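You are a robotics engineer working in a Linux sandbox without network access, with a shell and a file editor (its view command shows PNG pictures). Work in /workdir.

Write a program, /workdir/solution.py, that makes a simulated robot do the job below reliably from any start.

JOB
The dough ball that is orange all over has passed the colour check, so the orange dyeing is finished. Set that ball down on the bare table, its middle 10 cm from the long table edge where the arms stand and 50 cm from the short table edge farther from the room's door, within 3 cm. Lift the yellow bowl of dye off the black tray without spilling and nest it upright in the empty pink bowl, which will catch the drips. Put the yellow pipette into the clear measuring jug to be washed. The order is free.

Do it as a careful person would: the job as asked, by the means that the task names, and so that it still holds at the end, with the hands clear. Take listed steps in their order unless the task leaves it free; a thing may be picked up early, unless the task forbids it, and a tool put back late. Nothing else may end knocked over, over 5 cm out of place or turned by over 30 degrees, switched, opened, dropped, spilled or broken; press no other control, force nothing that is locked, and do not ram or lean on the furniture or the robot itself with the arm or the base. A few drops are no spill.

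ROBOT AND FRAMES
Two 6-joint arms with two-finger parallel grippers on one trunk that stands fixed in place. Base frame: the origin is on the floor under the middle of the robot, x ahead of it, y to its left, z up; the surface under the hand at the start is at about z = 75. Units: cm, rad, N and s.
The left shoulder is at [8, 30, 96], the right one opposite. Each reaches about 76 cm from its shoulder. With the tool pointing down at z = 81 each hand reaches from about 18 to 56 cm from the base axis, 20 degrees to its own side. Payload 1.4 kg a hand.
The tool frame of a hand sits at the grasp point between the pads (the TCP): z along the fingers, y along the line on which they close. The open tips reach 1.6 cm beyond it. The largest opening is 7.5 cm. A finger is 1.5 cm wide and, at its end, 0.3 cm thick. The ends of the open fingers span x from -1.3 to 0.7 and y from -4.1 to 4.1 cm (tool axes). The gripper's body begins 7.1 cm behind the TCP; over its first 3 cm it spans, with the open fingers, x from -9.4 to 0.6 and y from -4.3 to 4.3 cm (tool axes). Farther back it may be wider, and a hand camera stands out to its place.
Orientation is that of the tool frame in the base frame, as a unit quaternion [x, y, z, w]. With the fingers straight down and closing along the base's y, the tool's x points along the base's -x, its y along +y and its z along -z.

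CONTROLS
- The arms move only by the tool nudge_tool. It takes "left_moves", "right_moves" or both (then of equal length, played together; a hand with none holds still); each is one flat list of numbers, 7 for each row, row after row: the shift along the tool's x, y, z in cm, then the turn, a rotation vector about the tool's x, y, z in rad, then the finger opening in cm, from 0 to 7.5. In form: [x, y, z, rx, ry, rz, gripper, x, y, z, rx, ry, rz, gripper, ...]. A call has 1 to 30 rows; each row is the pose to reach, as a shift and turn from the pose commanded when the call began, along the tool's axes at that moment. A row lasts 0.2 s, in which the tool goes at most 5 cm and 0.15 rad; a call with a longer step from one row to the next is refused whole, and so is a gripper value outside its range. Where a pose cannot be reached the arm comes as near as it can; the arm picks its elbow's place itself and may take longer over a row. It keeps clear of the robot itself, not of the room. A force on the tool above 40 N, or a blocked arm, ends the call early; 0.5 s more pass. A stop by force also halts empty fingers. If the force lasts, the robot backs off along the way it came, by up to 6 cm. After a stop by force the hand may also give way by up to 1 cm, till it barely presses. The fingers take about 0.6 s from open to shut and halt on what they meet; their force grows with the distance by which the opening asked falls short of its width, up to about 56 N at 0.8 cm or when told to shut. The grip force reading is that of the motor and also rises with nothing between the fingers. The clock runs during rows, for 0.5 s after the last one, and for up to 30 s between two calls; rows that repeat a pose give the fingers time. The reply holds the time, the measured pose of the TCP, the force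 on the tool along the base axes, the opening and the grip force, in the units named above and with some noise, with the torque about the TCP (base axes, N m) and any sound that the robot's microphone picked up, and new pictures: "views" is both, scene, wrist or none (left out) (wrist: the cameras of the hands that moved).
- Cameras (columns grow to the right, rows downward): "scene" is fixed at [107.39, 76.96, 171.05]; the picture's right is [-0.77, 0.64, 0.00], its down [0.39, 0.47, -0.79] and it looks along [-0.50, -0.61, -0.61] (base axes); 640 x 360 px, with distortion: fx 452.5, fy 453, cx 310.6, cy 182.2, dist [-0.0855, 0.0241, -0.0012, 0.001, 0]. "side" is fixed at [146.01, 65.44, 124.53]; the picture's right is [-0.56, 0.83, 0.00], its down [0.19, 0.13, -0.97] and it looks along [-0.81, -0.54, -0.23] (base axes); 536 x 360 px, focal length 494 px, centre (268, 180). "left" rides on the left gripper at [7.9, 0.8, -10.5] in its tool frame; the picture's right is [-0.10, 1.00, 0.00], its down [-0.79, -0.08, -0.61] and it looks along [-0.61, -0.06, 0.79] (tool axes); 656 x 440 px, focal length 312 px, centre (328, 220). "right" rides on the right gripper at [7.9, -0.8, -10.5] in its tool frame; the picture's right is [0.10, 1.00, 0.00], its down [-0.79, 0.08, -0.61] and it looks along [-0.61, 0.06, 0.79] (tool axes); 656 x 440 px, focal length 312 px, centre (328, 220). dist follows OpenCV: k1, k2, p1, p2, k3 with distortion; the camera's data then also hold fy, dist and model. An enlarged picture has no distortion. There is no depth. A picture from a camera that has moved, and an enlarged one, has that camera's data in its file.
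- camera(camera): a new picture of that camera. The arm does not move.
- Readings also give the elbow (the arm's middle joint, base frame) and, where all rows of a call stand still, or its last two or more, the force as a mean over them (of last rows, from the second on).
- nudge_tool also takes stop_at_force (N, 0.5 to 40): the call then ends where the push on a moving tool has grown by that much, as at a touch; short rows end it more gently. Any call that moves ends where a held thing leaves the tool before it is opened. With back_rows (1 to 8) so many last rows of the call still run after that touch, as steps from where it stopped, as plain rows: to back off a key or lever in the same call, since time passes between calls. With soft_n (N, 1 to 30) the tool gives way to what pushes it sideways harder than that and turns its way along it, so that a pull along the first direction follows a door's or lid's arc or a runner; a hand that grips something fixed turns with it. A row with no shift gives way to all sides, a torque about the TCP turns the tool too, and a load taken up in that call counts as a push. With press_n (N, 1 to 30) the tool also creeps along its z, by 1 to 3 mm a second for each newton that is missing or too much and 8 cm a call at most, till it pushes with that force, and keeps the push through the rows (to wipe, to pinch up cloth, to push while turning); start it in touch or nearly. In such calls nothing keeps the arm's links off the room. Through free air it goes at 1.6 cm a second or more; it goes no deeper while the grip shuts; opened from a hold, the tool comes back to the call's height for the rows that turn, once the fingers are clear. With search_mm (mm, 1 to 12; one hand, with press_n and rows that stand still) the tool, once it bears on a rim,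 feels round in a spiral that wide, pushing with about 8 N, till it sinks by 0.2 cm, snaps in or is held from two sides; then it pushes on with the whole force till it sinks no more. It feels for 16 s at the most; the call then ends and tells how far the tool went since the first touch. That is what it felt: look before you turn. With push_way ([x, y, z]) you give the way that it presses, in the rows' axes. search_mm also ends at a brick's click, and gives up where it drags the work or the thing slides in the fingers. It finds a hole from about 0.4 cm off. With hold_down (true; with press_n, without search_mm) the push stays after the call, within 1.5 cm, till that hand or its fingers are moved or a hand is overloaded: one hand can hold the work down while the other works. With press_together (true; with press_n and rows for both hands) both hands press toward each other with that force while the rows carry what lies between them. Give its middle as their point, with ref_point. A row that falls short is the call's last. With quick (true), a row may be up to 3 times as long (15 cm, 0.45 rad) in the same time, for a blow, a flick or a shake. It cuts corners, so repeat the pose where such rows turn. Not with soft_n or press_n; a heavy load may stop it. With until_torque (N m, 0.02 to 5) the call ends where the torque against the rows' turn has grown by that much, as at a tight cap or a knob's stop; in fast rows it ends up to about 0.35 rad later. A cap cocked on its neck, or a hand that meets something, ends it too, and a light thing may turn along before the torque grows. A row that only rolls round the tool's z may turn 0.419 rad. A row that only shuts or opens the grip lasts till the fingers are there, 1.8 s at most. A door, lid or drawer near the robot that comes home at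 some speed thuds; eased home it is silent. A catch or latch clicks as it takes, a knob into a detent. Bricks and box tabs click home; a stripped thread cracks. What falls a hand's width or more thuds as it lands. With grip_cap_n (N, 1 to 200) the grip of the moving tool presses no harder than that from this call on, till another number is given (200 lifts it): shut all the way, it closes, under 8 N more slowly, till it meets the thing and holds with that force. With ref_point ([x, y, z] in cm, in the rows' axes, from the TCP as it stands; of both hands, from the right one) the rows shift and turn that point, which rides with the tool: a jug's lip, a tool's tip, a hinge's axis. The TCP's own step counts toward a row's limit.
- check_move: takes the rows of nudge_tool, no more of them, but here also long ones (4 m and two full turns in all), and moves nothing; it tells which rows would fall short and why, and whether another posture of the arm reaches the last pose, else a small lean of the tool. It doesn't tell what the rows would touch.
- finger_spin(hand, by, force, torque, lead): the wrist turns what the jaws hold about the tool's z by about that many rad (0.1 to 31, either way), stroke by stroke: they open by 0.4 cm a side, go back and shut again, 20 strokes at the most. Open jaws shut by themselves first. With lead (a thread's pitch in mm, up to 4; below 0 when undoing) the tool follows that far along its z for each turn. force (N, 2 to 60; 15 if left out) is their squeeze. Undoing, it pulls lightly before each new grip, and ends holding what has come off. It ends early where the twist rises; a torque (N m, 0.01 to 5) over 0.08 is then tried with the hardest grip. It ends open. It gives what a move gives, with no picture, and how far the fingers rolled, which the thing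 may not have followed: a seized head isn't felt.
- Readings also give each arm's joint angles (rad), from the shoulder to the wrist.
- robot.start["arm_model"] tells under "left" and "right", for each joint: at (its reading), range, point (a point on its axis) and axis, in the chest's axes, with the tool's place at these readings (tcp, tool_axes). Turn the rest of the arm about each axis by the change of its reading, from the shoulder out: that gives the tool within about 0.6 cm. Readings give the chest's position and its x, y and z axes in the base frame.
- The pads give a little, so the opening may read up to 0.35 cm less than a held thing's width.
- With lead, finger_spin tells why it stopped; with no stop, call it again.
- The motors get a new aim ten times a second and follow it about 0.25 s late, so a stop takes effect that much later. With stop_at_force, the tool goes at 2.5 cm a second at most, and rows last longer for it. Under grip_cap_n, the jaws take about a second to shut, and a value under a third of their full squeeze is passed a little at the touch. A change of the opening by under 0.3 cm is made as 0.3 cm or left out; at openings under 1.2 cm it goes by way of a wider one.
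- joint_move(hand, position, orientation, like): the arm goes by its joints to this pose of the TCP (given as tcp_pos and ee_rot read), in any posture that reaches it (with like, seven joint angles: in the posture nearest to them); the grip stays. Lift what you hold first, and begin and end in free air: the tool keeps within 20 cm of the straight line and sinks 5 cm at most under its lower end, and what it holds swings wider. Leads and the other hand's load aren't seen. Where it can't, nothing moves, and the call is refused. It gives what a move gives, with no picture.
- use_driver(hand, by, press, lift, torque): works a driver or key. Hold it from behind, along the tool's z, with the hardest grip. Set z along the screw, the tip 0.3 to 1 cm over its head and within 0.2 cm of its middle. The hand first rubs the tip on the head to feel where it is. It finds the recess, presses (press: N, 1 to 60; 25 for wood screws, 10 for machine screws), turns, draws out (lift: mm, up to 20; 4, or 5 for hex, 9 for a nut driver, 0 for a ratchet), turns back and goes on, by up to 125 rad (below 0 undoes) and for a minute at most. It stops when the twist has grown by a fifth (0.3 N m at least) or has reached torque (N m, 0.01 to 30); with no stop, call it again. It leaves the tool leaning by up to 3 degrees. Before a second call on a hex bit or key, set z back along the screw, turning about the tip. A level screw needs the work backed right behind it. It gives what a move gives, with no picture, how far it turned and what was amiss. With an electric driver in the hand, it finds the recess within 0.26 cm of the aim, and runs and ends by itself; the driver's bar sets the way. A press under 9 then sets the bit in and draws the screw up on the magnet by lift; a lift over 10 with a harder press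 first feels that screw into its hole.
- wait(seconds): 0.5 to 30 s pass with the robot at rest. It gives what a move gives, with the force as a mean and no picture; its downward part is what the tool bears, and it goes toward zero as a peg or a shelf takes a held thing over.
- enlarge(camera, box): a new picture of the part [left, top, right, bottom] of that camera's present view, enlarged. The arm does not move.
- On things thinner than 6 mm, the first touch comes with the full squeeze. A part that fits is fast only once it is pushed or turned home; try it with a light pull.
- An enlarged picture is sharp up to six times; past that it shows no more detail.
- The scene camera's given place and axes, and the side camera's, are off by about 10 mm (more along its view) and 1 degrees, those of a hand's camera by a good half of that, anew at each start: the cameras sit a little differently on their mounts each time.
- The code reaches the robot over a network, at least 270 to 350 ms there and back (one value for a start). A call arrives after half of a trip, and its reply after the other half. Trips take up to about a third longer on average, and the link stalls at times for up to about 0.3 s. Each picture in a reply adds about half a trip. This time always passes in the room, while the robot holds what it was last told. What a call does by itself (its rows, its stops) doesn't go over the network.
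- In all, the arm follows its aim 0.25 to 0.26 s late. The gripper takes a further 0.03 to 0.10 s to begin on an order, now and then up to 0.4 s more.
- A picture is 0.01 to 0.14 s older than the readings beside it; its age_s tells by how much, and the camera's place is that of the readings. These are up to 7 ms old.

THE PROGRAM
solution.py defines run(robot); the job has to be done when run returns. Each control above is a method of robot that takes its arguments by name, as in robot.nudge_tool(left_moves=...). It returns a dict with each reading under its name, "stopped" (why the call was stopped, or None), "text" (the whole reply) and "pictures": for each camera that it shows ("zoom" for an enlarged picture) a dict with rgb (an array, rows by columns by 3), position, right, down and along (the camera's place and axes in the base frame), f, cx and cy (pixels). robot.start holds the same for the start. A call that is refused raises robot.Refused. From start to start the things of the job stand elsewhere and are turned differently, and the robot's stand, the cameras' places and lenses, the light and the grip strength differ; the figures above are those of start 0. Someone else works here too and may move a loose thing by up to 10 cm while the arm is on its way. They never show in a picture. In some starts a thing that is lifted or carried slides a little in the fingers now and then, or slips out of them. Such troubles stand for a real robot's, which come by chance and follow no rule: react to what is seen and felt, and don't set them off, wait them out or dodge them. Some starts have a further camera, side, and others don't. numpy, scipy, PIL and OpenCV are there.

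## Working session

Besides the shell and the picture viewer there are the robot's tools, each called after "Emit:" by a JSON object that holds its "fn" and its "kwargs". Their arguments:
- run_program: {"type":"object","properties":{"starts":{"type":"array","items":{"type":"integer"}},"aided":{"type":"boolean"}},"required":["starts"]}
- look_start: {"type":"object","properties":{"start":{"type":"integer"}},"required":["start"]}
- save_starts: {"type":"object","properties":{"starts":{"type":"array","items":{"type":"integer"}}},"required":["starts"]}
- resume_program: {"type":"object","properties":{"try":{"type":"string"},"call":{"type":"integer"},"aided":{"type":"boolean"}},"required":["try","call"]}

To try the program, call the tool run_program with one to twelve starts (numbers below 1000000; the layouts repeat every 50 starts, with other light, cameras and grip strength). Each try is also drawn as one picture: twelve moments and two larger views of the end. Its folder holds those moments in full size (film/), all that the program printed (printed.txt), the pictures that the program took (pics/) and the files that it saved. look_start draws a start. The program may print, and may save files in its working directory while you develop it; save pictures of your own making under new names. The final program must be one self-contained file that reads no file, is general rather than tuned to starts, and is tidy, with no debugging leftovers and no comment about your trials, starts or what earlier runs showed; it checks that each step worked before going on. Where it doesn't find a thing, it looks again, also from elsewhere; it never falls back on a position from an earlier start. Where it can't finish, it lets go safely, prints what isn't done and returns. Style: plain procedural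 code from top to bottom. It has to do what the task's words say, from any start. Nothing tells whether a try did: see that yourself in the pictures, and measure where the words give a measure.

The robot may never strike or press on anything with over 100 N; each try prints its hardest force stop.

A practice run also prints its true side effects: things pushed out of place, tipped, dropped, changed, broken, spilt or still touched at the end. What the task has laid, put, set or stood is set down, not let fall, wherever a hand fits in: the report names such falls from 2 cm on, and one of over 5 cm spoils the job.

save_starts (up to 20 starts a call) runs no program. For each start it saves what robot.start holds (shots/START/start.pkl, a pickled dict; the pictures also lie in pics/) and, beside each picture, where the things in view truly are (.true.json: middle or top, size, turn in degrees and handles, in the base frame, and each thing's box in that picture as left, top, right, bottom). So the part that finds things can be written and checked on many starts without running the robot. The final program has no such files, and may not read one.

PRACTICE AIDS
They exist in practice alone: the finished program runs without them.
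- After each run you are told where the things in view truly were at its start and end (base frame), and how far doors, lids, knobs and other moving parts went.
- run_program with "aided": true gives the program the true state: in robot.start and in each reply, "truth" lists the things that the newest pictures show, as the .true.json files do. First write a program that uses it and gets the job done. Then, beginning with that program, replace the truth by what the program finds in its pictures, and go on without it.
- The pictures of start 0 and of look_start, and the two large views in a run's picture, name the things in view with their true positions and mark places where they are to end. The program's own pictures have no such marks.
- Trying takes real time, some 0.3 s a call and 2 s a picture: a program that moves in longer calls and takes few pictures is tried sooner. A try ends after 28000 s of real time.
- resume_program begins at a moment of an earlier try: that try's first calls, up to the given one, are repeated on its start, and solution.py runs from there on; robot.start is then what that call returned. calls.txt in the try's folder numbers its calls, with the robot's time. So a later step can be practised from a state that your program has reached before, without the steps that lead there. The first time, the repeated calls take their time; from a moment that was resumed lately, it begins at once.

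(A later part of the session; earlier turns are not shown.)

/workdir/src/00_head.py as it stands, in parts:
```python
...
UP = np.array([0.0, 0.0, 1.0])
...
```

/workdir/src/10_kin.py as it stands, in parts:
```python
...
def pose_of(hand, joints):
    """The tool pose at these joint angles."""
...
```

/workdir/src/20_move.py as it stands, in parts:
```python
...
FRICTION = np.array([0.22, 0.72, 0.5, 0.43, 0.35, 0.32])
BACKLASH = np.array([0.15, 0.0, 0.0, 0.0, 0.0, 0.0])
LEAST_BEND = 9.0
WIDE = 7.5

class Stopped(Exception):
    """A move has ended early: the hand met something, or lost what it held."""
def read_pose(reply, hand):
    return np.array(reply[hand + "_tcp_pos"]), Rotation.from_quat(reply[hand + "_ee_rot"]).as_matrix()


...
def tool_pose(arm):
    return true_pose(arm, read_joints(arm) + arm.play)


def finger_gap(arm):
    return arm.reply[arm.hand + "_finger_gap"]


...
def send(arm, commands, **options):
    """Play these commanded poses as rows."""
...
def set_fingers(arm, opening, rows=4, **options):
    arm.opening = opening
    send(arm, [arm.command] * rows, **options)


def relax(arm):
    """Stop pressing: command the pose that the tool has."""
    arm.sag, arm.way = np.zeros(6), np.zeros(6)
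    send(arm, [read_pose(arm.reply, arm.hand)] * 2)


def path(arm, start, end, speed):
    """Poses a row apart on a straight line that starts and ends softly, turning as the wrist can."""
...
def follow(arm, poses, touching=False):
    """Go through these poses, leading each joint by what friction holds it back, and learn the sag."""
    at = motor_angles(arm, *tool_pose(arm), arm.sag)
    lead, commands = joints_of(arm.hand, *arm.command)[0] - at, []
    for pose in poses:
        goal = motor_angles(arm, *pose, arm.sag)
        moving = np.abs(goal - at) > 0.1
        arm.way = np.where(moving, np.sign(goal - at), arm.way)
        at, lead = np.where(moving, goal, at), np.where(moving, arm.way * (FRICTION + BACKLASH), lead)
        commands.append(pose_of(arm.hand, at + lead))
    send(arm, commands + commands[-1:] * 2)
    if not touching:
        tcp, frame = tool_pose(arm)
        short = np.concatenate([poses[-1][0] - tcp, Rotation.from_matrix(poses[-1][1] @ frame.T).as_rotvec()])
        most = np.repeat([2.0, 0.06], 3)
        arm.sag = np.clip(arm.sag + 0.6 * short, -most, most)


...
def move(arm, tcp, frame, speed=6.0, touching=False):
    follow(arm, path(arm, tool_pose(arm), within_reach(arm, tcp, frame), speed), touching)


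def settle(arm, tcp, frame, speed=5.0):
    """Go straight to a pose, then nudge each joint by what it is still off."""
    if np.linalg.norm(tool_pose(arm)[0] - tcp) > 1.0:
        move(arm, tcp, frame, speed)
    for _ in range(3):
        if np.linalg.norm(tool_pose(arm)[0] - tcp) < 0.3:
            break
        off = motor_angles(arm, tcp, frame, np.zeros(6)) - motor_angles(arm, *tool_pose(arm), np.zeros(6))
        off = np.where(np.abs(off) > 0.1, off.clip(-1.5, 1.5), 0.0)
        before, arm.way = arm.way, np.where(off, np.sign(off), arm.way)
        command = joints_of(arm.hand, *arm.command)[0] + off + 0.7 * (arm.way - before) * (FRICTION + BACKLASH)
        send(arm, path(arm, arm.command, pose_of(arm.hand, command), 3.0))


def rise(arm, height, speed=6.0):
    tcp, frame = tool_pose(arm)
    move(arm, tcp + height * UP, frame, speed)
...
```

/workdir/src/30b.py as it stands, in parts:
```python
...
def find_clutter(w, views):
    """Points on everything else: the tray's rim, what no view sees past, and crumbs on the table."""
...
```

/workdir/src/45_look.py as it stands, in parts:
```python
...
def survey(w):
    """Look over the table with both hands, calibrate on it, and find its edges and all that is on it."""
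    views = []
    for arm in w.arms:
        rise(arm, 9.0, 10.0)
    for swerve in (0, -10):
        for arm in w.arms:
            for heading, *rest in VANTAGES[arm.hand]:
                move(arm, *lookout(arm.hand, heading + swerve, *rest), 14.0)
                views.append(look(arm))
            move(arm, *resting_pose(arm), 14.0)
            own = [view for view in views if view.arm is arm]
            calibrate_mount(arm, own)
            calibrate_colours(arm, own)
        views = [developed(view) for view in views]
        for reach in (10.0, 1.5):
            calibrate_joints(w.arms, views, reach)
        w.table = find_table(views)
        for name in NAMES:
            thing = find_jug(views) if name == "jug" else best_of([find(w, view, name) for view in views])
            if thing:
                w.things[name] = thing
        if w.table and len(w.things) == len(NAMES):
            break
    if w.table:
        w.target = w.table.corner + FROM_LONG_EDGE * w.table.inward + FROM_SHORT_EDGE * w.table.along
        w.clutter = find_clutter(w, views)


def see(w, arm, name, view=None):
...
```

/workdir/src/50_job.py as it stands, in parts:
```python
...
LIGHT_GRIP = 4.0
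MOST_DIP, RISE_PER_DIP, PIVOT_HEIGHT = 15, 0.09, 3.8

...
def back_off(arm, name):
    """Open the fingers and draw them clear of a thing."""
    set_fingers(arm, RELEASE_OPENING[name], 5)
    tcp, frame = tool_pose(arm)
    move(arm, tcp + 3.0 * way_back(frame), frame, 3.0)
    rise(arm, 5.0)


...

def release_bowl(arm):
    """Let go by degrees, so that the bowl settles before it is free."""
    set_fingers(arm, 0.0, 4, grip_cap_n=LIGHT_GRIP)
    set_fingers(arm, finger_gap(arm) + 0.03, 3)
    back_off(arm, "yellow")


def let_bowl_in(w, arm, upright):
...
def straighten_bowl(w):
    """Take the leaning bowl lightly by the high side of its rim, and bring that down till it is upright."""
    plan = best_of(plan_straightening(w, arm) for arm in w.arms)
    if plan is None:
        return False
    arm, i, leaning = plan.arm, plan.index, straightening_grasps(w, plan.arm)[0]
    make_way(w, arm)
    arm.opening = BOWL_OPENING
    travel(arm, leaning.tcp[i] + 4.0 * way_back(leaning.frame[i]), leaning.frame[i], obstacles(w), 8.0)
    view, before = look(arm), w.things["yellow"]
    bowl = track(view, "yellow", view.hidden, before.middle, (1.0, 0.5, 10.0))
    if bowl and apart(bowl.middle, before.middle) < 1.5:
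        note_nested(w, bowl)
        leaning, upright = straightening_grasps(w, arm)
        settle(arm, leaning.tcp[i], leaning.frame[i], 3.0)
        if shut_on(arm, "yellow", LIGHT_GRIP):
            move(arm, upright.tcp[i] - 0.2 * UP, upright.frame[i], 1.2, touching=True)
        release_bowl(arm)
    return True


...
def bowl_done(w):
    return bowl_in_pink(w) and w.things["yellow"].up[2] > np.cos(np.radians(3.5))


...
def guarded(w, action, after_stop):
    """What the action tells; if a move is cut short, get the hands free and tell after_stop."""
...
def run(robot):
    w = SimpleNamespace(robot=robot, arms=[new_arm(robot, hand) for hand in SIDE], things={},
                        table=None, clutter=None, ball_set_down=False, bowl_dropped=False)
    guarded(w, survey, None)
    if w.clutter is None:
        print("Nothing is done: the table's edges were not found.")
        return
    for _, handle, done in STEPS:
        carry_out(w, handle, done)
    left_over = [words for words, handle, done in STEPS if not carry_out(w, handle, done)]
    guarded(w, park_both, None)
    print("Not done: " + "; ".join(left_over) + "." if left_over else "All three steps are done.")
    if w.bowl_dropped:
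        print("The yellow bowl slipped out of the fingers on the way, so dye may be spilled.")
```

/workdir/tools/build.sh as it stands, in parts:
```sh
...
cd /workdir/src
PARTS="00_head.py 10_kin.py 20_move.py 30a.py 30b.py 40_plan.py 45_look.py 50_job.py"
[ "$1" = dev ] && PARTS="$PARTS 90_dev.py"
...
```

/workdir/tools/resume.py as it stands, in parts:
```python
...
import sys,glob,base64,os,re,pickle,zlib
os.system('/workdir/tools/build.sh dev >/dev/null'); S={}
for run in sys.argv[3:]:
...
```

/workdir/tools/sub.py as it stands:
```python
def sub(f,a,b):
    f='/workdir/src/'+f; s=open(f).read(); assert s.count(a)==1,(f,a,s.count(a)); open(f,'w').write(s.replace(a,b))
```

```bash
cd /workdir; python3 - <<'E'
import sys; sys.path.insert(0,'/workdir/tools')
from sub import sub
sub('20_move.py','''    send(arm, [read_pose(arm.reply, arm.hand)] * 2)
''','''    send(arm, path(arm, arm.command, read_pose(arm.reply, arm.hand), 12.0))
''')
sub('20_move.py','''        at, lead = np.where(moving, goal, at), np.where(moving, arm.way * (FRICTION + BACKLASH), lead)
''','''        wanted = np.where(moving, arm.way * (FRICTION + BACKLASH), lead.clip(-MOST_NUDGE, MOST_NUDGE))
        at, lead = np.where(moving, goal, at), lead + (wanted - lead).clip(-MOST_NUDGE, MOST_NUDGE)
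''')
sub('20_move.py','LEAST_BEND = 9.0\n','LEAST_BEND, MOST_NUDGE = 9.0, 1.5\n')
sub('20_move.py','''        if np.linalg.norm(tool_pose(arm)[0] - tcp) < 0.3:
            break
''','''        miss = np.linalg.norm(tool_pose(arm)[0] - tcp)
        if miss < 0.3:
            break
''')
sub('20_move.py','off.clip(-1.5, 1.5)','off.clip(-MOST_NUDGE, MOST_NUDGE)')
sub('20_move.py','''        send(arm, path(arm, arm.command, pose_of(arm.hand, command), 3.0))
''','''        send(arm, path(arm, arm.command, pose_of(arm.hand, command), 3.0))
        if np.linalg.norm(tool_pose(arm)[0] - tcp) > max(1.2, 0.8 * miss):
            arm.failed.append((tcp, frame))
            raise Stopped("the hand is blocked")
''')
sub('50_job.py','''    """Let go by degrees, so that the bowl settles before it is free."""
    set_fingers(arm, 0.0, 4, grip_cap_n=LIGHT_GRIP)
    set_fingers(arm, finger_gap(arm) + 0.03, 3)
''','''    """Ease the grip, so that the bowl settles before it is free, and let go."""
    set_fingers(arm, 0.0, 4, grip_cap_n=LIGHT_GRIP)
''')
sub('50_job.py','''            move(arm, upright.tcp[i] - 0.2 * UP, upright.frame[i], 1.2, touching=True)
        release_bowl(arm)
''','''            move(arm, upright.tcp[i] + 0.3 * UP, upright.frame[i], 1.2, touching=True)
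        back_off(arm, "yellow")
''')
sub('50_job.py','''and bring that down till it is upright."""''','''and bring that down till it is all but upright."""''')
sub('50_job.py','np.cos(np.radians(3.5))','np.cos(np.radians(MOST_LEAN))')
sub('50_job.py','MOST_DIP, RISE_PER_DIP, PIVOT_HEIGHT = 15, 0.09, 3.8','MOST_DIP, MOST_LEAN, RISE_PER_DIP, PIVOT_HEIGHT = 15, 5.5, 0.09, 3.8')
sub('50_job.py','''def release_bowl(arm):
    """Ease the grip, so that the bowl settles before it is free, and let go."""
    set_fingers(arm, 0.0, 4, grip_cap_n=LIGHT_GRIP)
    back_off(arm, "yellow")


''','')
sub('50_job.py','''    release_bowl(arm)
''','''    set_fingers(arm, 0.0, 4, grip_cap_n=LIGHT_GRIP)
    back_off(arm, "yellow")
''')
sub('50_job.py','''    guarded(w, survey, None)
    if w.clutter is None:
''','''    if not any(guarded(w, survey, False) for _ in range(2)):
''')
sub('45_look.py','''        w.clutter = find_clutter(w, views)
''','''        w.clutter = find_clutter(w, views)
    return w.table is not None
''')
sub('45_look.py','''    """Look over the table with both hands, calibrate on it, and find its edges and all that is on it."""''','''    """Look over the table with both hands, calibrate on it, and note all that is on it; tell whether its edges show."""''')
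E
tools/build.sh dev; cat tools/summ.py; cat tools/resume.py
```

```text
1626 ../solution.py
import sys,re,glob,numpy as np
np.set_printoptions(precision=1,suppress=True,linewidth=200)
def vec(s): return np.array([float(x) for x in s.split()])
NM={'all-orange dough ball':'ball','yellow pipette':'pipette','measuring jug':'jug'}
for d in sorted(glob.glob('/workdir/runs/%s_*'%sys.argv[1])):
    T={};T0={};errs={};out=[];sett=[];tilt=0;calls=0;fmax=0
    for l in open(d+'/log.txt'):
        m=re.match(r'\s+TRUE (.*?) \[(.*?)\] (\S+) ?(\S*)',l)
        if m:
            n=NM.get(m[1],m[1]); T[n]=vec(m[2]); T0.setdefault(n,T[n])
            if n=='jug': T[n]=T[n]-1.5*np.array([np.cos(np.radians(float(m[3]))),np.sin(np.radians(float(m[3]))),0])
            if n=='yellow' and m[4]: tilt=max(tilt,float(m[4]))
        m=re.match(r'\s+(SEEN|MOVED) (\w+) middle=\[(.*?)\]',l)
        if m and m[2] in T: errs.setdefault(m[2],[]).append(np.linalg.norm((vec(m[3])-T[m[2]])[:2]))
        if m and m[1]=='MOVED': out.append('MOVED '+m[2])
        m=re.match(r'\s+SURVEY (\S+) \[(.*?)\]',l)
        if m and 'ball' in T0: out.append('target%s'%(vec(m[2])-T0['ball']-[-13,-42,0])[:2])
        m=re.match(r'\s+settled \[(.*?)\]',l)
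        if m: sett.append(np.linalg.norm(vec(m[1])))
        m=re.match(r'\s+SEE (\w+) False',l)
        if m and not last.endswith('handle_bowl>look_past_bowl\n'): out.append('no-'+m[1])
        m=re.match(r'\s+PLAN_(\w+) (.*)',l)
        if m and m[1] in('BALL','BOWL','RELAYING','WASHING') : out.append(m[1][:4].lower()+':'+(m[2][4]+(re.search(r'score=(\S+)',m[2])[1] if 'score' in m[2] else '') if m[2].startswith('arm') else '-'))
        if m and m[1] in('NESTING','INSERTION') and m[2].strip()=='None': out.append('NO-'+m[1])
        if 'IN_JUG False' in l: out.append('not-in-jug')
        if 'stopped' in l: out.append('STOP(%s)'%l.split()[3].replace('handle_',''))
        if 'out of reach' in l: out.append('REACH')
        if 'grip>back_off>set_f' in l: out.append('MISSED')
        if re.match(r'\d',l): last=l
    print(d.split('/')[-1],' '.join(out),'| err',' '.join('%s%.1f'%(k[:3],max(v)) for k,v in errs.items()),'| settle %.2f'%max(sett+[0]),'tilt',tilt,'pink moved',(T['pink']-T0['pink'])[:2] if T else '','yz',T['yellow'][2] if T else '')
# usage: resume.py checkpoint-name finish(0/1) RUN... ; builds solution.py that goes on from that checkpoint of whichever run is resumed
import sys,glob,base64,os,re,pickle,zlib
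os.system('/workdir/tools/build.sh dev >/dev/null'); S={}
for run in sys.argv[3:]:
    f=sorted(glob.glob('/workdir/runs/%s/cp_%s_*.pkl'%(run,sys.argv[1])),key=lambda s:int(re.findall(r'\d+',s)[-1]))[0]
    w,a,st,n=pickle.load(open(f,'rb')); w.clutter=w.clutter.round(2)
    t=float([l.split()[1] for l in open('/workdir/runs/%s/calls.txt'%run) if l.split()[0]==str(n)][0])
    S[t]=base64.b64encode(zlib.compress(pickle.dumps((w,a,st,n)))); print(run,'call',n,t)
s=open('/workdir/solution.py').read().replace('STATE = None','STATE = (%r, %r, %r)'%(sys.argv[1],S,sys.argv[2]=='1'))
open('/workdir/solution.py','w').write(s); print(len(s))
```

Emit:
{"fn": "run_program", "kwargs": {"starts": [100,111,115,116,117,119,120,123,124,126,127,109], "aided": true}}

```text
start 100: the program ran to its end; ended at 504 s after 172 calls; force stops 0; side effects: something was spilt; picture: runs/043_start100/film.png
truly, at the start (base frame, cm): all-orange dough ball middle [63.0, 20.0, 77.7], turned 90.0 degrees; craft table middle [102.0, 20.0, 37.5], turned 90.0 degrees; plastic bowl middle [66.0, 9.0, 78.0], turned 90.0 degrees; plastic bowl middle [46.2, 30.7, 77.7], turned 88.0 degrees; yellow pipette middle [45.0, 7.3, 75.5], turned -90.0 degrees; measuring jug middle [65.5, -20.0, 82.2], turned 0.0 degrees; scrap of dried leaf middle [50.8, 18.2, 75.2], turned 90.0 degrees; dark dried chickpea middle [51.3, 9.8, 75.3], turned 90.0 degrees; dark dried chickpea middle [50.1, 7.9, 75.4], turned 90.0 degrees; steel mixing bowl middle [57.0, -54.0, 80.2], turned 90.0 degrees; yellow pipette bulb middle [45.4, 1.9, 75.7], slid to -0.0 (shut 0.0, open 0.6); orange-dotted dough ball middle [70.5, 22.0, 77.4], turned 90.0 degrees; dark dried chickpea middle [59.4, -4.1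, 75.4], turned 90.0 degrees; lid middle [47.5, 67.0, 86.1], turned 98.0 degrees; orange-flecked dough ball middle [72.5, 13.2, 77.4], turned 90.0 degrees; dye bottle middle [47.5, 67.0, 80.8], turned 98.0 degrees
truly, at the end (base frame, cm): all-orange dough ball middle [50.6, -22.8, 77.4], turned 45.0 degrees; craft table middle [102.0, 20.0, 37.5], turned 90.0 degrees; plastic bowl middle [47.9, 26.5, 79.3], turned 98.0 degrees; plastic bowl middle [47.9, 26.5, 77.7], turned 98.0 degrees; yellow pipette middle [65.5, -20.0, 81.9], turned -178.0 degrees; measuring jug middle [65.5, -20.0, 82.2], turned 0.0 degrees; lid middle [47.5, 67.0, 86.1], turned 98.0 degrees; steel mixing bowl middle [57.0, -54.0, 80.2], turned 90.0 degrees; scrap of dried leaf middle [50.8, 18.2, 75.2], turned 90.0 degrees; dye bottle middle [47.5, 67.0, 80.8], turned 98.0 degrees; dye bottle middle [48.7, 73.8, 80.8], turned 80.0 degrees; dark dried chickpea middle [50.1, 7.9, 75.4], turned 90.0 degrees
truly, parts that move: yellow pipette bulb slides from 0 (shut) to 6 (open) mm: -0 at the start, -0 to -0 on the way, -0 at the end; kitchen scale tare button slides from 0 (shut) to 2 (open) mm: -0 at the start, -0 to -0 on the way, -0 at the end
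All three steps are done.

start 111: the program ran to its end; ended at 449 s after 155 calls; force stops 0; side effects: none; picture: runs/043_start111/film.png
truly, at the start (base frame, cm): all-orange dough ball middle [58.0, 15.0, 77.7], turned 90.0 degrees; craft table middle [97.0, 15.0, 37.5], turned 90.0 degrees; plastic bowl middle [61.0, 4.0, 78.0], turned 90.0 degrees; plastic bowl middle [39.8, 23.8, 77.7], turned 169.0 degrees; yellow pipette middle [38.9, -7.9, 75.5], turned 100.0 degrees; measuring jug middle [60.5, -25.0, 82.2], turned 0.0 degrees; scrap of dried leaf middle [45.8, 13.2, 75.2], turned 90.0 degrees; dark dried chickpea middle [54.4, -9.1, 75.4], turned 90.0 degrees; dark dried chickpea middle [46.3, 4.8, 75.3], turned 90.0 degrees; dark dried chickpea middle [45.1, 2.9, 75.4], turned 90.0 degrees; orange-dotted dough ball middle [65.5, 17.0, 77.4], turned 90.0 degrees; lid middle [42.5, 62.0, 86.1], turned 98.0 degrees; steel mixing bowl middle [52.0, -59.0, 80.2], turned 90.0 degrees; dye bottle middle [42.5, 62.0, 80.8], turned 98.0 degrees; split dough ball middle [72.1, 23.1, 77.4], turned 90.0 degrees; kitchen scale middle [72.0, -39.5, 75.9], turned 94.0 degrees
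truly, at the end (base frame, cm): all-orange dough ball middle [45.3, -27.1, 77.4], turned 76.0 degrees; craft table middle [97.0, 15.0, 37.5], turned 90.0 degrees; plastic bowl middle [39.1, 24.2, 79.6], turned 93.0 degrees; plastic bowl middle [39.2, 24.2, 77.7], turned 173.0 degrees; yellow pipette middle [60.6, -24.9, 81.9], turned -179.0 degrees; measuring jug middle [60.5, -25.0, 82.2], turned 0.0 degrees; lid middle [42.5, 62.0, 86.1], turned 98.0 degrees; dye bottle middle [42.5, 62.0, 80.8], turned 98.0 degrees; steel mixing bowl middle [52.0, -59.0, 80.2], turned 90.0 degrees; lid middle [43.7, 68.8, 86.1], turned 80.0 degrees; dye bottle middle [43.7, 68.8, 80.8], turned 80.0 degrees; scrap of dried leaf middle [45.8, 13.2, 75.2], turned 90.0 degrees; lid middle [42.5, 75.6, 86.1], turned 93.0 degrees; dye bottle middle [42.5, 75.6, 80.8], turned 93.0 degrees; plastic bowl middle [58.5, 65.0, 77.7], turned 90.0 degrees; dark dried chickpea middle [54.4, -9.1, 75.4], turned 90.0 degrees
truly, parts that move: yellow pipette bulb slides from 0 (shut) to 6 (open) mm: -0 at the start, -0 to -0 on the way, -0 at the end; red-stained pipette bulb slides from 0 (shut) to 6 (open) mm: -0 at the start, -0 to -0 on the way, -0 at the end; kitchen scale tare button slides from 0 (shut) to 2 (open) mm: -0 at the start, -0 to -0 on the way, -0 at the end
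All three steps are done.

start 115: the program ran to its end; ended at 403 s after 135 calls; force stops 0; side effects: none; picture: runs/043_start115/film.png
truly, at the start (base frame, cm): all-orange dough ball middle [63.0, 25.0, 77.7], turned 90.0 degrees; craft table middle [102.0, 25.0, 37.5], turned 90.0 degrees; plastic bowl middle [66.0, 14.0, 78.0], turned 90.0 degrees; plastic bowl middle [44.6, 35.3, 77.7], turned 179.0 degrees; yellow pipette middle [42.1, 13.8, 75.5], turned 107.0 degrees; measuring jug middle [65.5, -15.0, 82.2], turned 0.0 degrees; yellow pipette bulb middle [40.2, 18.9, 75.7], slid to -0.0 (shut 0.0, open 0.6); scrap of dried leaf middle [50.8, 23.2, 75.2], turned 90.0 degrees; dark dried chickpea middle [51.3, 14.8, 75.3], turned 90.0 degrees; dark dried chickpea middle [50.1, 12.9, 75.4], turned 90.0 degrees; steel mixing bowl middle [57.0, -49.0, 80.2], turned 90.0 degrees; orange-dotted dough ball middle [70.5, 27.0, 77.4], turned 90.0 degrees; orange-flecked dough ball middle [72.5, 18.2, 77.4], turned 90.0 degrees; dark dried chickpea middle [59.4, 0.9, 75.4], turned 90.0 degrees; kitchen scale middle [77.0, -29.5, 75.9], turned 94.0 degrees; split dough ball middle [77.1, 33.1, 77.4], turned 90.0 degrees
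truly, at the end (base frame, cm): all-orange dough ball middle [51.0, -17.2, 77.4], turned 60.0 degrees; craft table middle [102.0, 25.0, 37.5], turned 90.0 degrees; plastic bowl middle [43.9, 35.5, 79.4], turned 87.0 degrees; plastic bowl middle [43.9, 35.5, 77.7], turned -176.0 degrees; yellow pipette middle [65.6, -14.0, 82.0], turned -163.0 degrees; measuring jug middle [65.5, -15.0, 82.2], turned 0.0 degrees; steel mixing bowl middle [57.0, -49.0, 80.2], turned 90.0 degrees; scrap of dried leaf middle [50.8, 23.2, 75.2], turned 90.0 degrees; lid middle [47.5, 72.0, 86.1], turned 98.0 degrees; dark dried chickpea middle [50.1, 12.9, 75.4], turned 90.0 degrees; dye bottle middle [47.5, 72.0, 80.8], turned 98.0 degrees
truly, parts that move: yellow pipette bulb slides from 0 (shut) to 6 (open) mm: -0 at the start, -0 to -0 on the way, -0 at the end; kitchen scale tare button slides from 0 (shut) to 2 (open) mm: -0 at the start, -0 to -0 on the way, -0 at the end
All three steps are done.

start 116: the program ran to its end; ended at 457 s after 158 calls; force stops 0; side effects: none; picture: runs/043_start116/film.png
truly, at the start (base frame, cm): all-orange dough ball middle [58.0, 20.0, 77.7], turned 90.0 degrees; craft table middle [97.0, 20.0, 37.5], turned 90.0 degrees; plastic bowl middle [61.0, 9.0, 78.0], turned 90.0 degrees; plastic bowl middle [42.0, 27.0, 77.7], turned 90.0 degrees; yellow pipette middle [36.8, 10.0, 75.5], turned 81.0 degrees; measuring jug middle [60.5, -20.0, 82.2], turned 0.0 degrees; scrap of dried leaf middle [45.8, 18.2, 75.2], turned 90.0 degrees; yellow pipette bulb middle [37.2, 15.3, 75.7], slid to -0.0 (shut 0.0, open 0.6); dark dried chickpea middle [46.3, 9.8, 75.3], turned 90.0 degrees; dark dried chickpea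 middle [45.1, 7.9, 75.4], turned 90.0 degrees; steel mixing bowl middle [52.0, -54.0, 80.2], turned 90.0 degrees; orange-dotted dough ball middle [65.5, 22.0, 77.4], turned 90.0 degrees; dark dried chickpea middle [54.4, -4.1, 75.4], turned 90.0 degrees; orange-flecked dough ball middle [67.5, 13.2, 77.4], turned 90.0 degrees; split dough ball middle [72.1, 28.1, 77.4], turned 90.0 degrees; kitchen scale middle [72.0, -34.5, 75.9], turned 94.0 degrees
truly, at the end (base frame, cm): all-orange dough ball middle [45.8, -22.2, 77.4], turned 43.0 degrees; craft table middle [97.0, 20.0, 37.5], turned 90.0 degrees; plastic bowl middle [41.8, 27.3, 79.6], turned 98.0 degrees; plastic bowl middle [41.8, 27.4, 77.7], turned 90.0 degrees; yellow pipette middle [60.4, -19.6, 81.8], turned -171.0 degrees; measuring jug middle [60.5, -20.0, 82.2], turned 0.0 degrees; steel mixing bowl middle [52.0, -54.0, 80.2], turned 90.0 degrees; lid middle [42.5, 67.0, 86.1], turned 98.0 degrees; scrap of dried leaf middle [45.8, 18.2, 75.2], turned 90.0 degrees; dye bottle middle [42.5, 67.0, 80.8], turned 98.0 degrees; lid middle [43.7, 73.8, 86.1], turned 80.0 degrees; dark dried chickpea middle [45.1, 7.9, 75.4], turned 90.0 degrees; dye bottle middle [43.7, 73.8, 80.8], turned 80.0 degrees; orange-dotted dough ball middle [65.5, 22.0, 77.4], turned 90.0 degrees
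truly, parts that move: yellow pipette bulb slides from 0 (shut) to 6 (open) mm: -0 at the start, -0 to -0 on the way, -0 at the end; kitchen scale tare button slides from 0 (shut) to 2 (open) mm: -0 at the start, -0 to -0 on the way, -0 at the end
All three steps are done.

start 117: the program ran to its end; ended at 428 s after 139 calls; force stops 0; side effects: none; picture: runs/043_start117/film.png
truly, at the start (base frame, cm): all-orange dough ball middle [63.0, 15.0, 77.7], turned 90.0 degrees; craft table middle [102.0, 15.0, 37.5], turned 90.0 degrees; plastic bowl middle [66.0, 4.0, 78.0], turned 90.0 degrees; plastic bowl middle [44.9, 33.0, 77.7], turned 174.0 degrees; yellow pipette middle [40.7, -3.2, 75.5], turned 87.0 degrees; measuring jug middle [65.5, -25.0, 82.2], turned 0.0 degrees; scrap of dried leaf middle [50.8, 13.2, 75.2], turned 90.0 degrees; dark dried chickpea middle [51.3, 4.8, 75.3], turned 90.0 degrees; dark dried chickpea middle [59.4, -9.1, 75.4], turned 90.0 degrees; dark dried chickpea middle [50.1, 2.9, 75.4], turned 90.0 degrees; lid middle [47.5, 62.0, 86.1], turned 98.0 degrees; dye bottle middle [47.5, 62.0, 80.8], turned 98.0 degrees; steel mixing bowl middle [57.0, -59.0, 80.2], turned 90.0 degrees; orange-dotted dough ball middle [70.5, 17.0, 77.4], turned 90.0 degrees; split dough ball middle [77.1, 23.1, 77.4], turned 90.0 degrees; lid middle [48.7, 68.8, 86.1], turned 80.0 degrees
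truly, at the end (base frame, cm): all-orange dough ball middle [50.8, -27.3, 77.4], turned 61.0 degrees; craft table middle [102.0, 15.0, 37.5], turned 90.0 degrees; plastic bowl middle [44.6, 33.2, 79.4], turned 91.0 degrees; plastic bowl middle [44.6, 33.2, 77.7], turned 173.0 degrees; measuring jug middle [65.5, -25.0, 82.2], turned 0.0 degrees; lid middle [47.5, 62.0, 86.1], turned 98.0 degrees; dye bottle middle [47.5, 62.0, 80.8], turned 98.0 degrees; lid middle [48.7, 68.8, 86.1], turned 80.0 degrees; steel mixing bowl middle [57.0, -59.0, 80.2], turned 90.0 degrees; dye bottle middle [48.7, 68.8, 80.8], turned 80.0 degrees; scrap of dried leaf middle [50.8, 13.2, 75.2], turned 90.0 degrees; lid middle [47.5, 75.6, 86.1], turned 93.0 degrees; dye bottle middle [47.5, 75.6, 80.8], turned 93.0 degrees
truly, parts that move: red-stained pipette bulb slides from 0 (shut) to 6 (open) mm: -0 at the start, -0 to -0 on the way, -0 at the end; yellow pipette bulb slides from 0 (shut) to 6 (open) mm: -0 at the start, -0 to -0 on the way, -0 at the end; kitchen scale tare button slides from 0 (shut) to 2 (open) mm: -0 at the start, -0 to -0 on the way, -0 at the end
All three steps are done.

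start 119: the program ran to its end; ended at 454 s after 154 calls; force stops 0; side effects: none; picture: runs/043_start119/film.png
truly, at the start (base frame, cm): all-orange dough ball middle [58.0, 20.0, 77.7], turned 90.0 degrees; craft table middle [97.0, 20.0, 37.5], turned 90.0 degrees; plastic bowl middle [61.0, 9.0, 78.0], turned 90.0 degrees; plastic bowl middle [40.5, 28.0, 77.7], turned -23.0 degrees; yellow pipette middle [45.9, -8.7, 75.5], turned 105.0 degrees; measuring jug middle [60.5, -20.0, 82.2], turned 0.0 degrees; scrap of dried leaf middle [45.8, 18.2, 75.2], turned 90.0 degrees; dark dried chickpea middle [46.3, 9.8, 75.3], turned 90.0 degrees; dark dried chickpea middle [45.1, 7.9, 75.4], turned 90.0 degrees; steel mixing bowl middle [52.0, -54.0, 80.2], turned 90.0 degrees; orange-dotted dough ball middle [65.5, 22.0, 77.4], turned 90.0 degrees; yellow pipette bulb middle [44.1, -3.6, 75.7], slid to -0.0 (shut 0.0, open 0.6); dark dried chickpea middle [54.4, -4.1, 75.4], turned 90.0 degrees; split dough ball middle [72.1, 28.1, 77.4], turned 90.0 degrees; orange-flecked dough ball middle [67.5, 13.2, 77.4], turned 90.0 degrees; kitchen scale middle [72.0, -34.5, 75.9], turned 94.0 degrees
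truly, at the end (base frame, cm): all-orange dough ball middle [46.1, -22.6, 77.4], turned 45.0 degrees; craft table middle [97.0, 20.0, 37.5], turned 90.0 degrees; plastic bowl middle [41.6, 26.9, 79.3], turned 85.0 degrees; plastic bowl middle [41.6, 26.9, 77.7], turned -35.0 degrees; yellow pipette middle [60.7, -19.4, 82.0], turned -169.0 degrees; measuring jug middle [60.5, -20.0, 82.2], turned 0.0 degrees; steel mixing bowl middle [52.0, -54.0, 80.2], turned 90.0 degrees; scrap of dried leaf middle [45.8, 18.2, 75.2], turned 90.0 degrees; dye bottle middle [42.5, 67.0, 80.8], turned 98.0 degrees; dark dried chickpea middle [45.1, 7.9, 75.4], turned 90.0 degrees; orange-dotted dough ball middle [65.5, 22.0, 77.4], turned 90.0 degrees
truly, parts that move: yellow pipette bulb slides from 0 (shut) to 6 (open) mm: -0 at the start, -0 to -0 on the way, -0 at the end; kitchen scale tare button slides from 0 (shut) to 2 (open) mm: -0 at the start, -0 to -0 on the way, -0 at the end
All three steps are done.

start 120: the program ran to its end; ended at 377 s after 120 calls; force stops 0; side effects: none; picture: runs/043_start120/film.png
truly, at the start (base frame, cm): all-orange dough ball middle [63.0, 20.0, 77.7], turned 90.0 degrees; craft table middle [102.0, 20.0, 37.5], turned 90.0 degrees; plastic bowl middle [66.0, 9.0, 78.0], turned 90.0 degrees; plastic bowl middle [45.4, 25.4, 77.7], turned 94.0 degrees; yellow pipette middle [44.1, 2.4, 75.5], turned 110.0 degrees; measuring jug middle [65.5, -20.0, 82.2], turned 0.0 degrees; scrap of dried leaf middle [50.8, 18.2, 75.2], turned 90.0 degrees; yellow pipette bulb middle [41.9, 7.4, 75.7], slid to -0.0 (shut 0.0, open 0.6); dark dried chickpea middle [51.3, 9.8, 75.3], turned 90.0 degrees; dark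 dried chickpea middle [50.1, 7.9, 75.4], turned 90.0 degrees; steel mixing bowl middle [57.0, -54.0, 80.2], turned 90.0 degrees; orange-dotted dough ball middle [70.5, 22.0, 77.4], turned 90.0 degrees; dark dried chickpea middle [59.4, -4.1, 75.4], turned 90.0 degrees; lid middle [47.5, 67.0, 86.1], turned 98.0 degrees; orange-flecked dough ball middle [72.5, 13.2, 77.4], turned 90.0 degrees; dye bottle middle [47.5, 67.0, 80.8], turned 98.0 degrees
truly, at the end (base frame, cm): all-orange dough ball middle [50.7, -22.0, 77.4], turned 29.0 degrees; craft table middle [102.0, 20.0, 37.5], turned 90.0 degrees; plastic bowl middle [45.3, 25.4, 79.3], turned 94.0 degrees; plastic bowl middle [45.3, 25.4, 77.7], turned 94.0 degrees; yellow pipette middle [65.5, -19.9, 81.9], turned -173.0 degrees; measuring jug middle [65.5, -20.0, 82.2], turned 0.0 degrees; lid middle [47.5, 67.0, 86.1], turned 98.0 degrees; steel mixing bowl middle [57.0, -54.0, 80.2], turned 90.0 degrees; scrap of dried leaf middle [50.8, 18.2, 75.2], turned 90.0 degrees; dye bottle middle [47.5, 67.0, 80.8], turned 98.0 degrees; lid middle [48.7, 73.8, 86.1], turned 80.0 degrees; dark dried chickpea middle [50.1, 7.9, 75.4], turned 90.0 degrees; dye bottle middle [48.7, 73.8, 80.8], turned 80.0 degrees
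truly, parts that move: yellow pipette bulb slides from 0 (shut) to 6 (open) mm: -0 at the start, -0 to -0 on the way, -0 at the end; kitchen scale tare button slides from 0 (shut) to 2 (open) mm: -0 at the start, -0 to -0 on the way, -0 at the end; red-stained pipette bulb slides from 0 (shut) to 6 (open) mm: -0 at the start, -0 to -0 on the way, -0 at the end
All three steps are done.

start 123: the program ran to its end; ended at 454 s after 156 calls; force stops 0; side effects: none; picture: runs/043_start123/film.png
truly, at the start (base frame, cm): all-orange dough ball middle [63.0, 20.0, 77.7], turned 90.0 degrees; craft table middle [102.0, 20.0, 37.5], turned 90.0 degrees; plastic bowl middle [66.0, 9.0, 78.0], turned 90.0 degrees; plastic bowl middle [45.8, 35.0, 77.7], turned 22.0 degrees; yellow pipette middle [42.5, -7.3, 75.5], turned -110.0 degrees; measuring jug middle [65.5, -20.0, 82.2], turned 0.0 degrees; scrap of dried leaf middle [50.8, 18.2, 75.2], turned 90.0 degrees; yellow pipette bulb middle [41.0, -12.5, 75.7], slid to -0.0 (shut 0.0, open 0.6); dark dried chickpea middle [51.3, 9.8, 75.3], turned 90.0 degrees; dark dried chickpea middle [50.1, 7.9, 75.4], turned 90.0 degrees; steel mixing bowl middle [57.0, -54.0, 80.2], turned 90.0 degrees; orange-dotted dough ball middle [70.5, 22.0, 77.4], turned 90.0 degrees; dark dried chickpea middle [59.4, -4.1, 75.4], turned 90.0 degrees; orange-flecked dough ball middle [72.5, 13.2, 77.4], turned 90.0 degrees; split dough ball middle [77.1, 28.1, 77.4], turned 90.0 degrees; kitchen scale middle [77.0, -34.5, 75.9], turned 94.0 degrees
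truly, at the end (base frame, cm): all-orange dough ball middle [50.7, -21.8, 77.4], turned 45.0 degrees; craft table middle [102.0, 20.0, 37.5], turned 90.0 degrees; plastic bowl middle [45.6, 35.1, 79.3], turned 96.0 degrees; plastic bowl middle [45.6, 35.1, 77.7], turned 16.0 degrees; yellow pipette middle [65.9, -19.4, 82.1], turned -170.0 degrees; measuring jug middle [65.5, -20.0, 82.2], turned 0.0 degrees; lid middle [47.5, 67.0, 86.1], turned 98.0 degrees; steel mixing bowl middle [57.0, -54.0, 80.2], turned 90.0 degrees; scrap of dried leaf middle [50.8, 18.2, 75.2], turned 90.0 degrees; dye bottle middle [47.5, 67.0, 80.8], turned 98.0 degrees; dye bottle middle [48.7, 73.8, 80.8], turned 80.0 degrees; dark dried chickpea middle [50.1, 7.9, 75.4], turned 90.0 degrees
truly, parts that move: yellow pipette bulb slides from 0 (shut) to 6 (open) mm: -0 at the start, -0 to -0 on the way, -0 at the end; kitchen scale tare button slides from 0 (shut) to 2 (open) mm: -0 at the start, -0 to -0 on the way, -0 at the end
All three steps are done.

start 124: the program ran to its end; ended at 464 s after 159 calls; force stops 0; side effects: none; picture: runs/043_start124/film.png
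truly, at the start (base frame, cm): all-orange dough ball middle [63.0, 15.0, 77.7], turned 90.0 degrees; craft table middle [102.0, 15.0, 37.5], turned 90.0 degrees; plastic bowl middle [66.0, 4.0, 78.0], turned 90.0 degrees; plastic bowl middle [45.9, 23.0, 77.7], turned -10.0 degrees; yellow pipette middle [43.1, -7.2, 75.5], turned 104.0 degrees; measuring jug middle [65.5, -25.0, 82.2], turned 0.0 degrees; scrap of dried leaf middle [50.8, 13.2, 75.2], turned 90.0 degrees; dark dried chickpea middle [51.3, 4.8, 75.3], turned 90.0 degrees; yellow pipette bulb middle [41.5, -2.0, 75.7], slid to -0.0 (shut 0.0, open 0.6); dark dried chickpea middle [50.1, 2.9, 75.4], turned 90.0 degrees; dark dried chickpea middle [59.4, -9.1, 75.4], turned 90.0 degrees; lid middle [47.5, 62.0, 86.1], turned 98.0 degrees; dye bottle middle [47.5, 62.0, 80.8], turned 98.0 degrees; steel mixing bowl middle [57.0, -59.0, 80.2], turned 90.0 degrees; orange-dotted dough ball middle [70.5, 17.0, 77.4], turned 90.0 degrees; split dough ball middle [77.1, 23.1, 77.4], turned 90.0 degrees
truly, at the end (base frame, cm): all-orange dough ball middle [50.7, -27.0, 77.4], turned 60.0 degrees; craft table middle [102.0, 15.0, 37.5], turned 90.0 degrees; plastic bowl middle [45.6, 23.0, 79.5], turned 82.0 degrees; plastic bowl middle [45.6, 23.0, 77.7], turned -13.0 degrees; yellow pipette middle [65.4, -24.9, 81.8], turned 178.0 degrees; measuring jug middle [65.5, -25.0, 82.2], turned 0.0 degrees; lid middle [47.5, 62.0, 86.1], turned 98.0 degrees; dye bottle middle [47.5, 62.0, 80.8], turned 98.0 degrees; lid middle [48.7, 68.8, 86.1], turned 80.0 degrees; steel mixing bowl middle [57.0, -59.0, 80.2], turned 90.0 degrees; dye bottle middle [48.7, 68.8, 80.8], turned 80.0 degrees; scrap of dried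 leaf middle [50.8, 13.2, 75.2], turned 90.0 degrees; lid middle [47.5, 75.6, 86.1], turned 93.0 degrees; dye bottle middle [47.5, 75.6, 80.8], turned 93.0 degrees
truly, parts that move: yellow pipette bulb slides from 0 (shut) to 6 (open) mm: -0 at the start, -0 to -0 on the way, -0 at the end; red-stained pipette bulb slides from 0 (shut) to 6 (open) mm: -0 at the start, -0 to -0 on the way, -0 at the end; kitchen scale tare button slides from 0 (shut) to 2 (open) mm: -0 at the start, -0 to -0 on the way, -0 at the end
All three steps are done.

start 126: the program ran to its end; ended at 452 s after 144 calls; force stops 0; side effects: none; picture: runs/043_start126/film.png
truly, at the start (base frame, cm): all-orange dough ball middle [58.0, 25.0, 77.7], turned 90.0 degrees; craft table middle [97.0, 25.0, 37.5], turned 90.0 degrees; plastic bowl middle [61.0, 14.0, 78.0], turned 90.0 degrees; plastic bowl middle [39.7, 33.7, 77.7], turned 82.0 degrees; yellow pipette middle [41.4, -1.3, 75.5], turned 78.0 degrees; measuring jug middle [60.5, -15.0, 82.2], turned 0.0 degrees; scrap of dried leaf middle [45.8, 23.2, 75.2], turned 90.0 degrees; dark dried chickpea middle [46.3, 14.8, 75.3], turned 90.0 degrees; dark dried chickpea middle [45.1, 12.9, 75.4], turned 90.0 degrees; steel mixing bowl middle [52.0, -49.0, 80.2], turned 90.0 degrees; orange-dotted dough ball middle [65.5, 27.0, 77.4], turned 90.0 degrees; yellow pipette bulb middle [42.2, 4.1, 75.7], slid to -0.0 (shut 0.0, open 0.6); orange-flecked dough ball middle [67.5, 18.2, 77.4], turned 90.0 degrees; split dough ball middle [72.1, 33.1, 77.4], turned 90.0 degrees; kitchen scale middle [72.0, -29.5, 75.9], turned 94.0 degrees; dark dried chickpea middle [54.4, 0.9, 75.4], turned 90.0 degrees
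truly, at the end (base frame, cm): all-orange dough ball middle [45.9, -17.2, 77.4], turned 74.0 degrees; craft table middle [97.0, 25.0, 37.5], turned 90.0 degrees; plastic bowl middle [39.8, 33.6, 79.6], turned 90.0 degrees; plastic bowl middle [39.8, 33.6, 77.7], turned 82.0 degrees; yellow pipette middle [60.3, -14.1, 81.8], turned -159.0 degrees; measuring jug middle [60.5, -15.0, 82.2], turned 0.0 degrees; steel mixing bowl middle [52.0, -49.0, 80.2], turned 90.0 degrees; scrap of dried leaf middle [45.8, 23.2, 75.2], turned 90.0 degrees; dark dried chickpea middle [45.1, 12.9, 75.4], turned 90.0 degrees; dye bottle middle [42.5, 72.0, 80.8], turned 98.0 degrees; orange-dotted dough ball middle [65.5, 27.0, 77.4], turned 90.0 degrees
truly, parts that move: yellow pipette bulb slides from 0 (shut) to 6 (open) mm: -0 at the start, -0 to -0 on the way, -0 at the end; kitchen scale tare button slides from 0 (shut) to 2 (open) mm: -0 at the start, -0 to -0 on the way, -0 at the end
All three steps are done.

start 127: the program ran to its end; ended at 470 s after 157 calls; force stops 0; side effects: none; picture: runs/043_start127/film.png
truly, at the start (base frame, cm): all-orange dough ball middle [58.0, 15.0, 77.7], turned 90.0 degrees; craft table middle [97.0, 15.0, 37.5], turned 90.0 degrees; plastic bowl middle [61.0, 4.0, 78.0], turned 90.0 degrees; plastic bowl middle [40.1, 32.2, 77.7], turned -80.0 degrees; yellow pipette middle [45.3, -14.9, 75.5], turned 102.0 degrees; measuring jug middle [60.5, -25.0, 82.2], turned 0.0 degrees; scrap of dried leaf middle [45.8, 13.2, 75.2], turned 90.0 degrees; yellow pipette bulb middle [43.8, -9.7, 75.7], slid to -0.0 (shut 0.0, open 0.6); dark dried chickpea middle [54.4, -9.1, 75.4], turned 90.0 degrees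; dark dried chickpea middle [46.3, 4.8, 75.3], turned 90.0 degrees; dark dried chickpea middle [45.1, 2.9, 75.4], turned 90.0 degrees; orange-dotted dough ball middle [65.5, 17.0, 77.4], turned 90.0 degrees; lid middle [42.5, 62.0, 86.1], turned 98.0 degrees; steel mixing bowl middle [52.0, -59.0, 80.2], turned 90.0 degrees; dye bottle middle [42.5, 62.0, 80.8], turned 98.0 degrees; split dough ball middle [72.1, 23.1, 77.4], turned 90.0 degrees
truly, at the end (base frame, cm): all-orange dough ball middle [46.0, -27.3, 77.4], turned 63.0 degrees; craft table middle [97.0, 15.0, 37.5], turned 90.0 degrees; plastic bowl middle [40.0, 32.0, 79.5], turned 94.0 degrees; plastic bowl middle [40.0, 32.0, 77.7], turned -81.0 degrees; yellow pipette middle [60.4, -24.9, 81.8], turned -177.0 degrees; measuring jug middle [60.5, -25.0, 82.2], turned 0.0 degrees; lid middle [42.5, 62.0, 86.1], turned 98.0 degrees; dye bottle middle [42.5, 62.0, 80.8], turned 98.0 degrees; steel mixing bowl middle [52.0, -59.0, 80.2], turned 90.0 degrees; lid middle [43.7, 68.8, 86.1], turned 80.0 degrees; dye bottle middle [43.7, 68.8, 80.8], turned 80.0 degrees; scrap of dried leaf middle [45.8, 13.2, 75.2], turned 90.0 degrees; lid middle [42.5, 75.6, 86.1], turned 93.0 degrees; dye bottle middle [42.5, 75.6, 80.8], turned 93.0 degrees; plastic bowl middle [58.5, 65.0, 77.7], turned 90.0 degrees; dark dried chickpea middle [54.4, -9.1, 75.4], turned 90.0 degrees
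truly, parts that move: yellow pipette bulb slides from 0 (shut) to 6 (open) mm: -0 at the start, -0 to -0 on the way, -0 at the end; red-stained pipette bulb slides from 0 (shut) to 6 (open) mm: -0 at the start, -0 to -0 on the way, -0 at the end; kitchen scale tare button slides from 0 (shut) to 2 (open) mm: -0 at the start, -0 to -0 on the way, -0 at the end
All three steps are done.

start 109: the program ran to its end; ended at 409 s after 134 calls; force stops 0; side effects: none; picture: runs/043_start109/film.png
truly, at the start (base frame, cm): all-orange dough ball middle [63.0, 20.0, 77.7], turned 90.0 degrees; craft table middle [102.0, 20.0, 37.5], turned 90.0 degrees; plastic bowl middle [66.0, 9.0, 78.0], turned 90.0 degrees; plastic bowl middle [45.3, 35.2, 77.7], turned -166.0 degrees; yellow pipette middle [46.7, -9.3, 75.5], turned -68.0 degrees; measuring jug middle [65.5, -20.0, 82.2], turned 0.0 degrees; scrap of dried leaf middle [50.8, 18.2, 75.2], turned 90.0 degrees; yellow pipette bulb middle [49.1, -14.2, 75.7], slid to -0.0 (shut 0.0, open 0.6); dark dried chickpea middle [51.3, 9.8, 75.3], turned 90.0 degrees; dark dried chickpea middle [50.1, 7.9, 75.4], turned 90.0 degrees; steel mixing bowl middle [57.0, -54.0, 80.2], turned 90.0 degrees; orange-dotted dough ball middle [70.5, 22.0, 77.4], turned 90.0 degrees; dark dried chickpea middle [59.4, -4.1, 75.4], turned 90.0 degrees; lid middle [47.5, 67.0, 86.1], turned 98.0 degrees; orange-flecked dough ball middle [72.5, 13.2, 77.4], turned 90.0 degrees; dye bottle middle [47.5, 67.0, 80.8], turned 98.0 degrees
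truly, at the end (base frame, cm): all-orange dough ball middle [50.7, -22.1, 77.4], turned 75.0 degrees; craft table middle [102.0, 20.0, 37.5], turned 90.0 degrees; plastic bowl middle [45.2, 35.0, 79.3], turned 95.0 degrees; plastic bowl middle [45.2, 35.0, 77.7], turned -165.0 degrees; yellow pipette middle [65.6, -20.1, 82.0], turned -176.0 degrees; measuring jug middle [65.5, -20.0, 82.2], turned 0.0 degrees; lid middle [47.5, 67.0, 86.1], turned 98.0 degrees; steel mixing bowl middle [57.0, -54.0, 80.2], turned 90.0 degrees; scrap of dried leaf middle [50.8, 18.2, 75.2], turned 90.0 degrees; dye bottle middle [47.5, 67.0, 80.8], turned 98.0 degrees; lid middle [48.7, 73.8, 86.1], turned 80.0 degrees; dark dried chickpea middle [50.1, 7.9, 75.4], turned 90.0 degrees; dye bottle middle [48.7, 73.8, 80.8], turned 80.0 degrees
truly, parts that move: yellow pipette bulb slides from 0 (shut) to 6 (open) mm: -0 at the start, -0 to -0 on the way, -0 at the end; kitchen scale tare button slides from 0 (shut) to 2 (open) mm: -0 at the start, -0 to -0 on the way, -0 at the end
All three steps are done.
```

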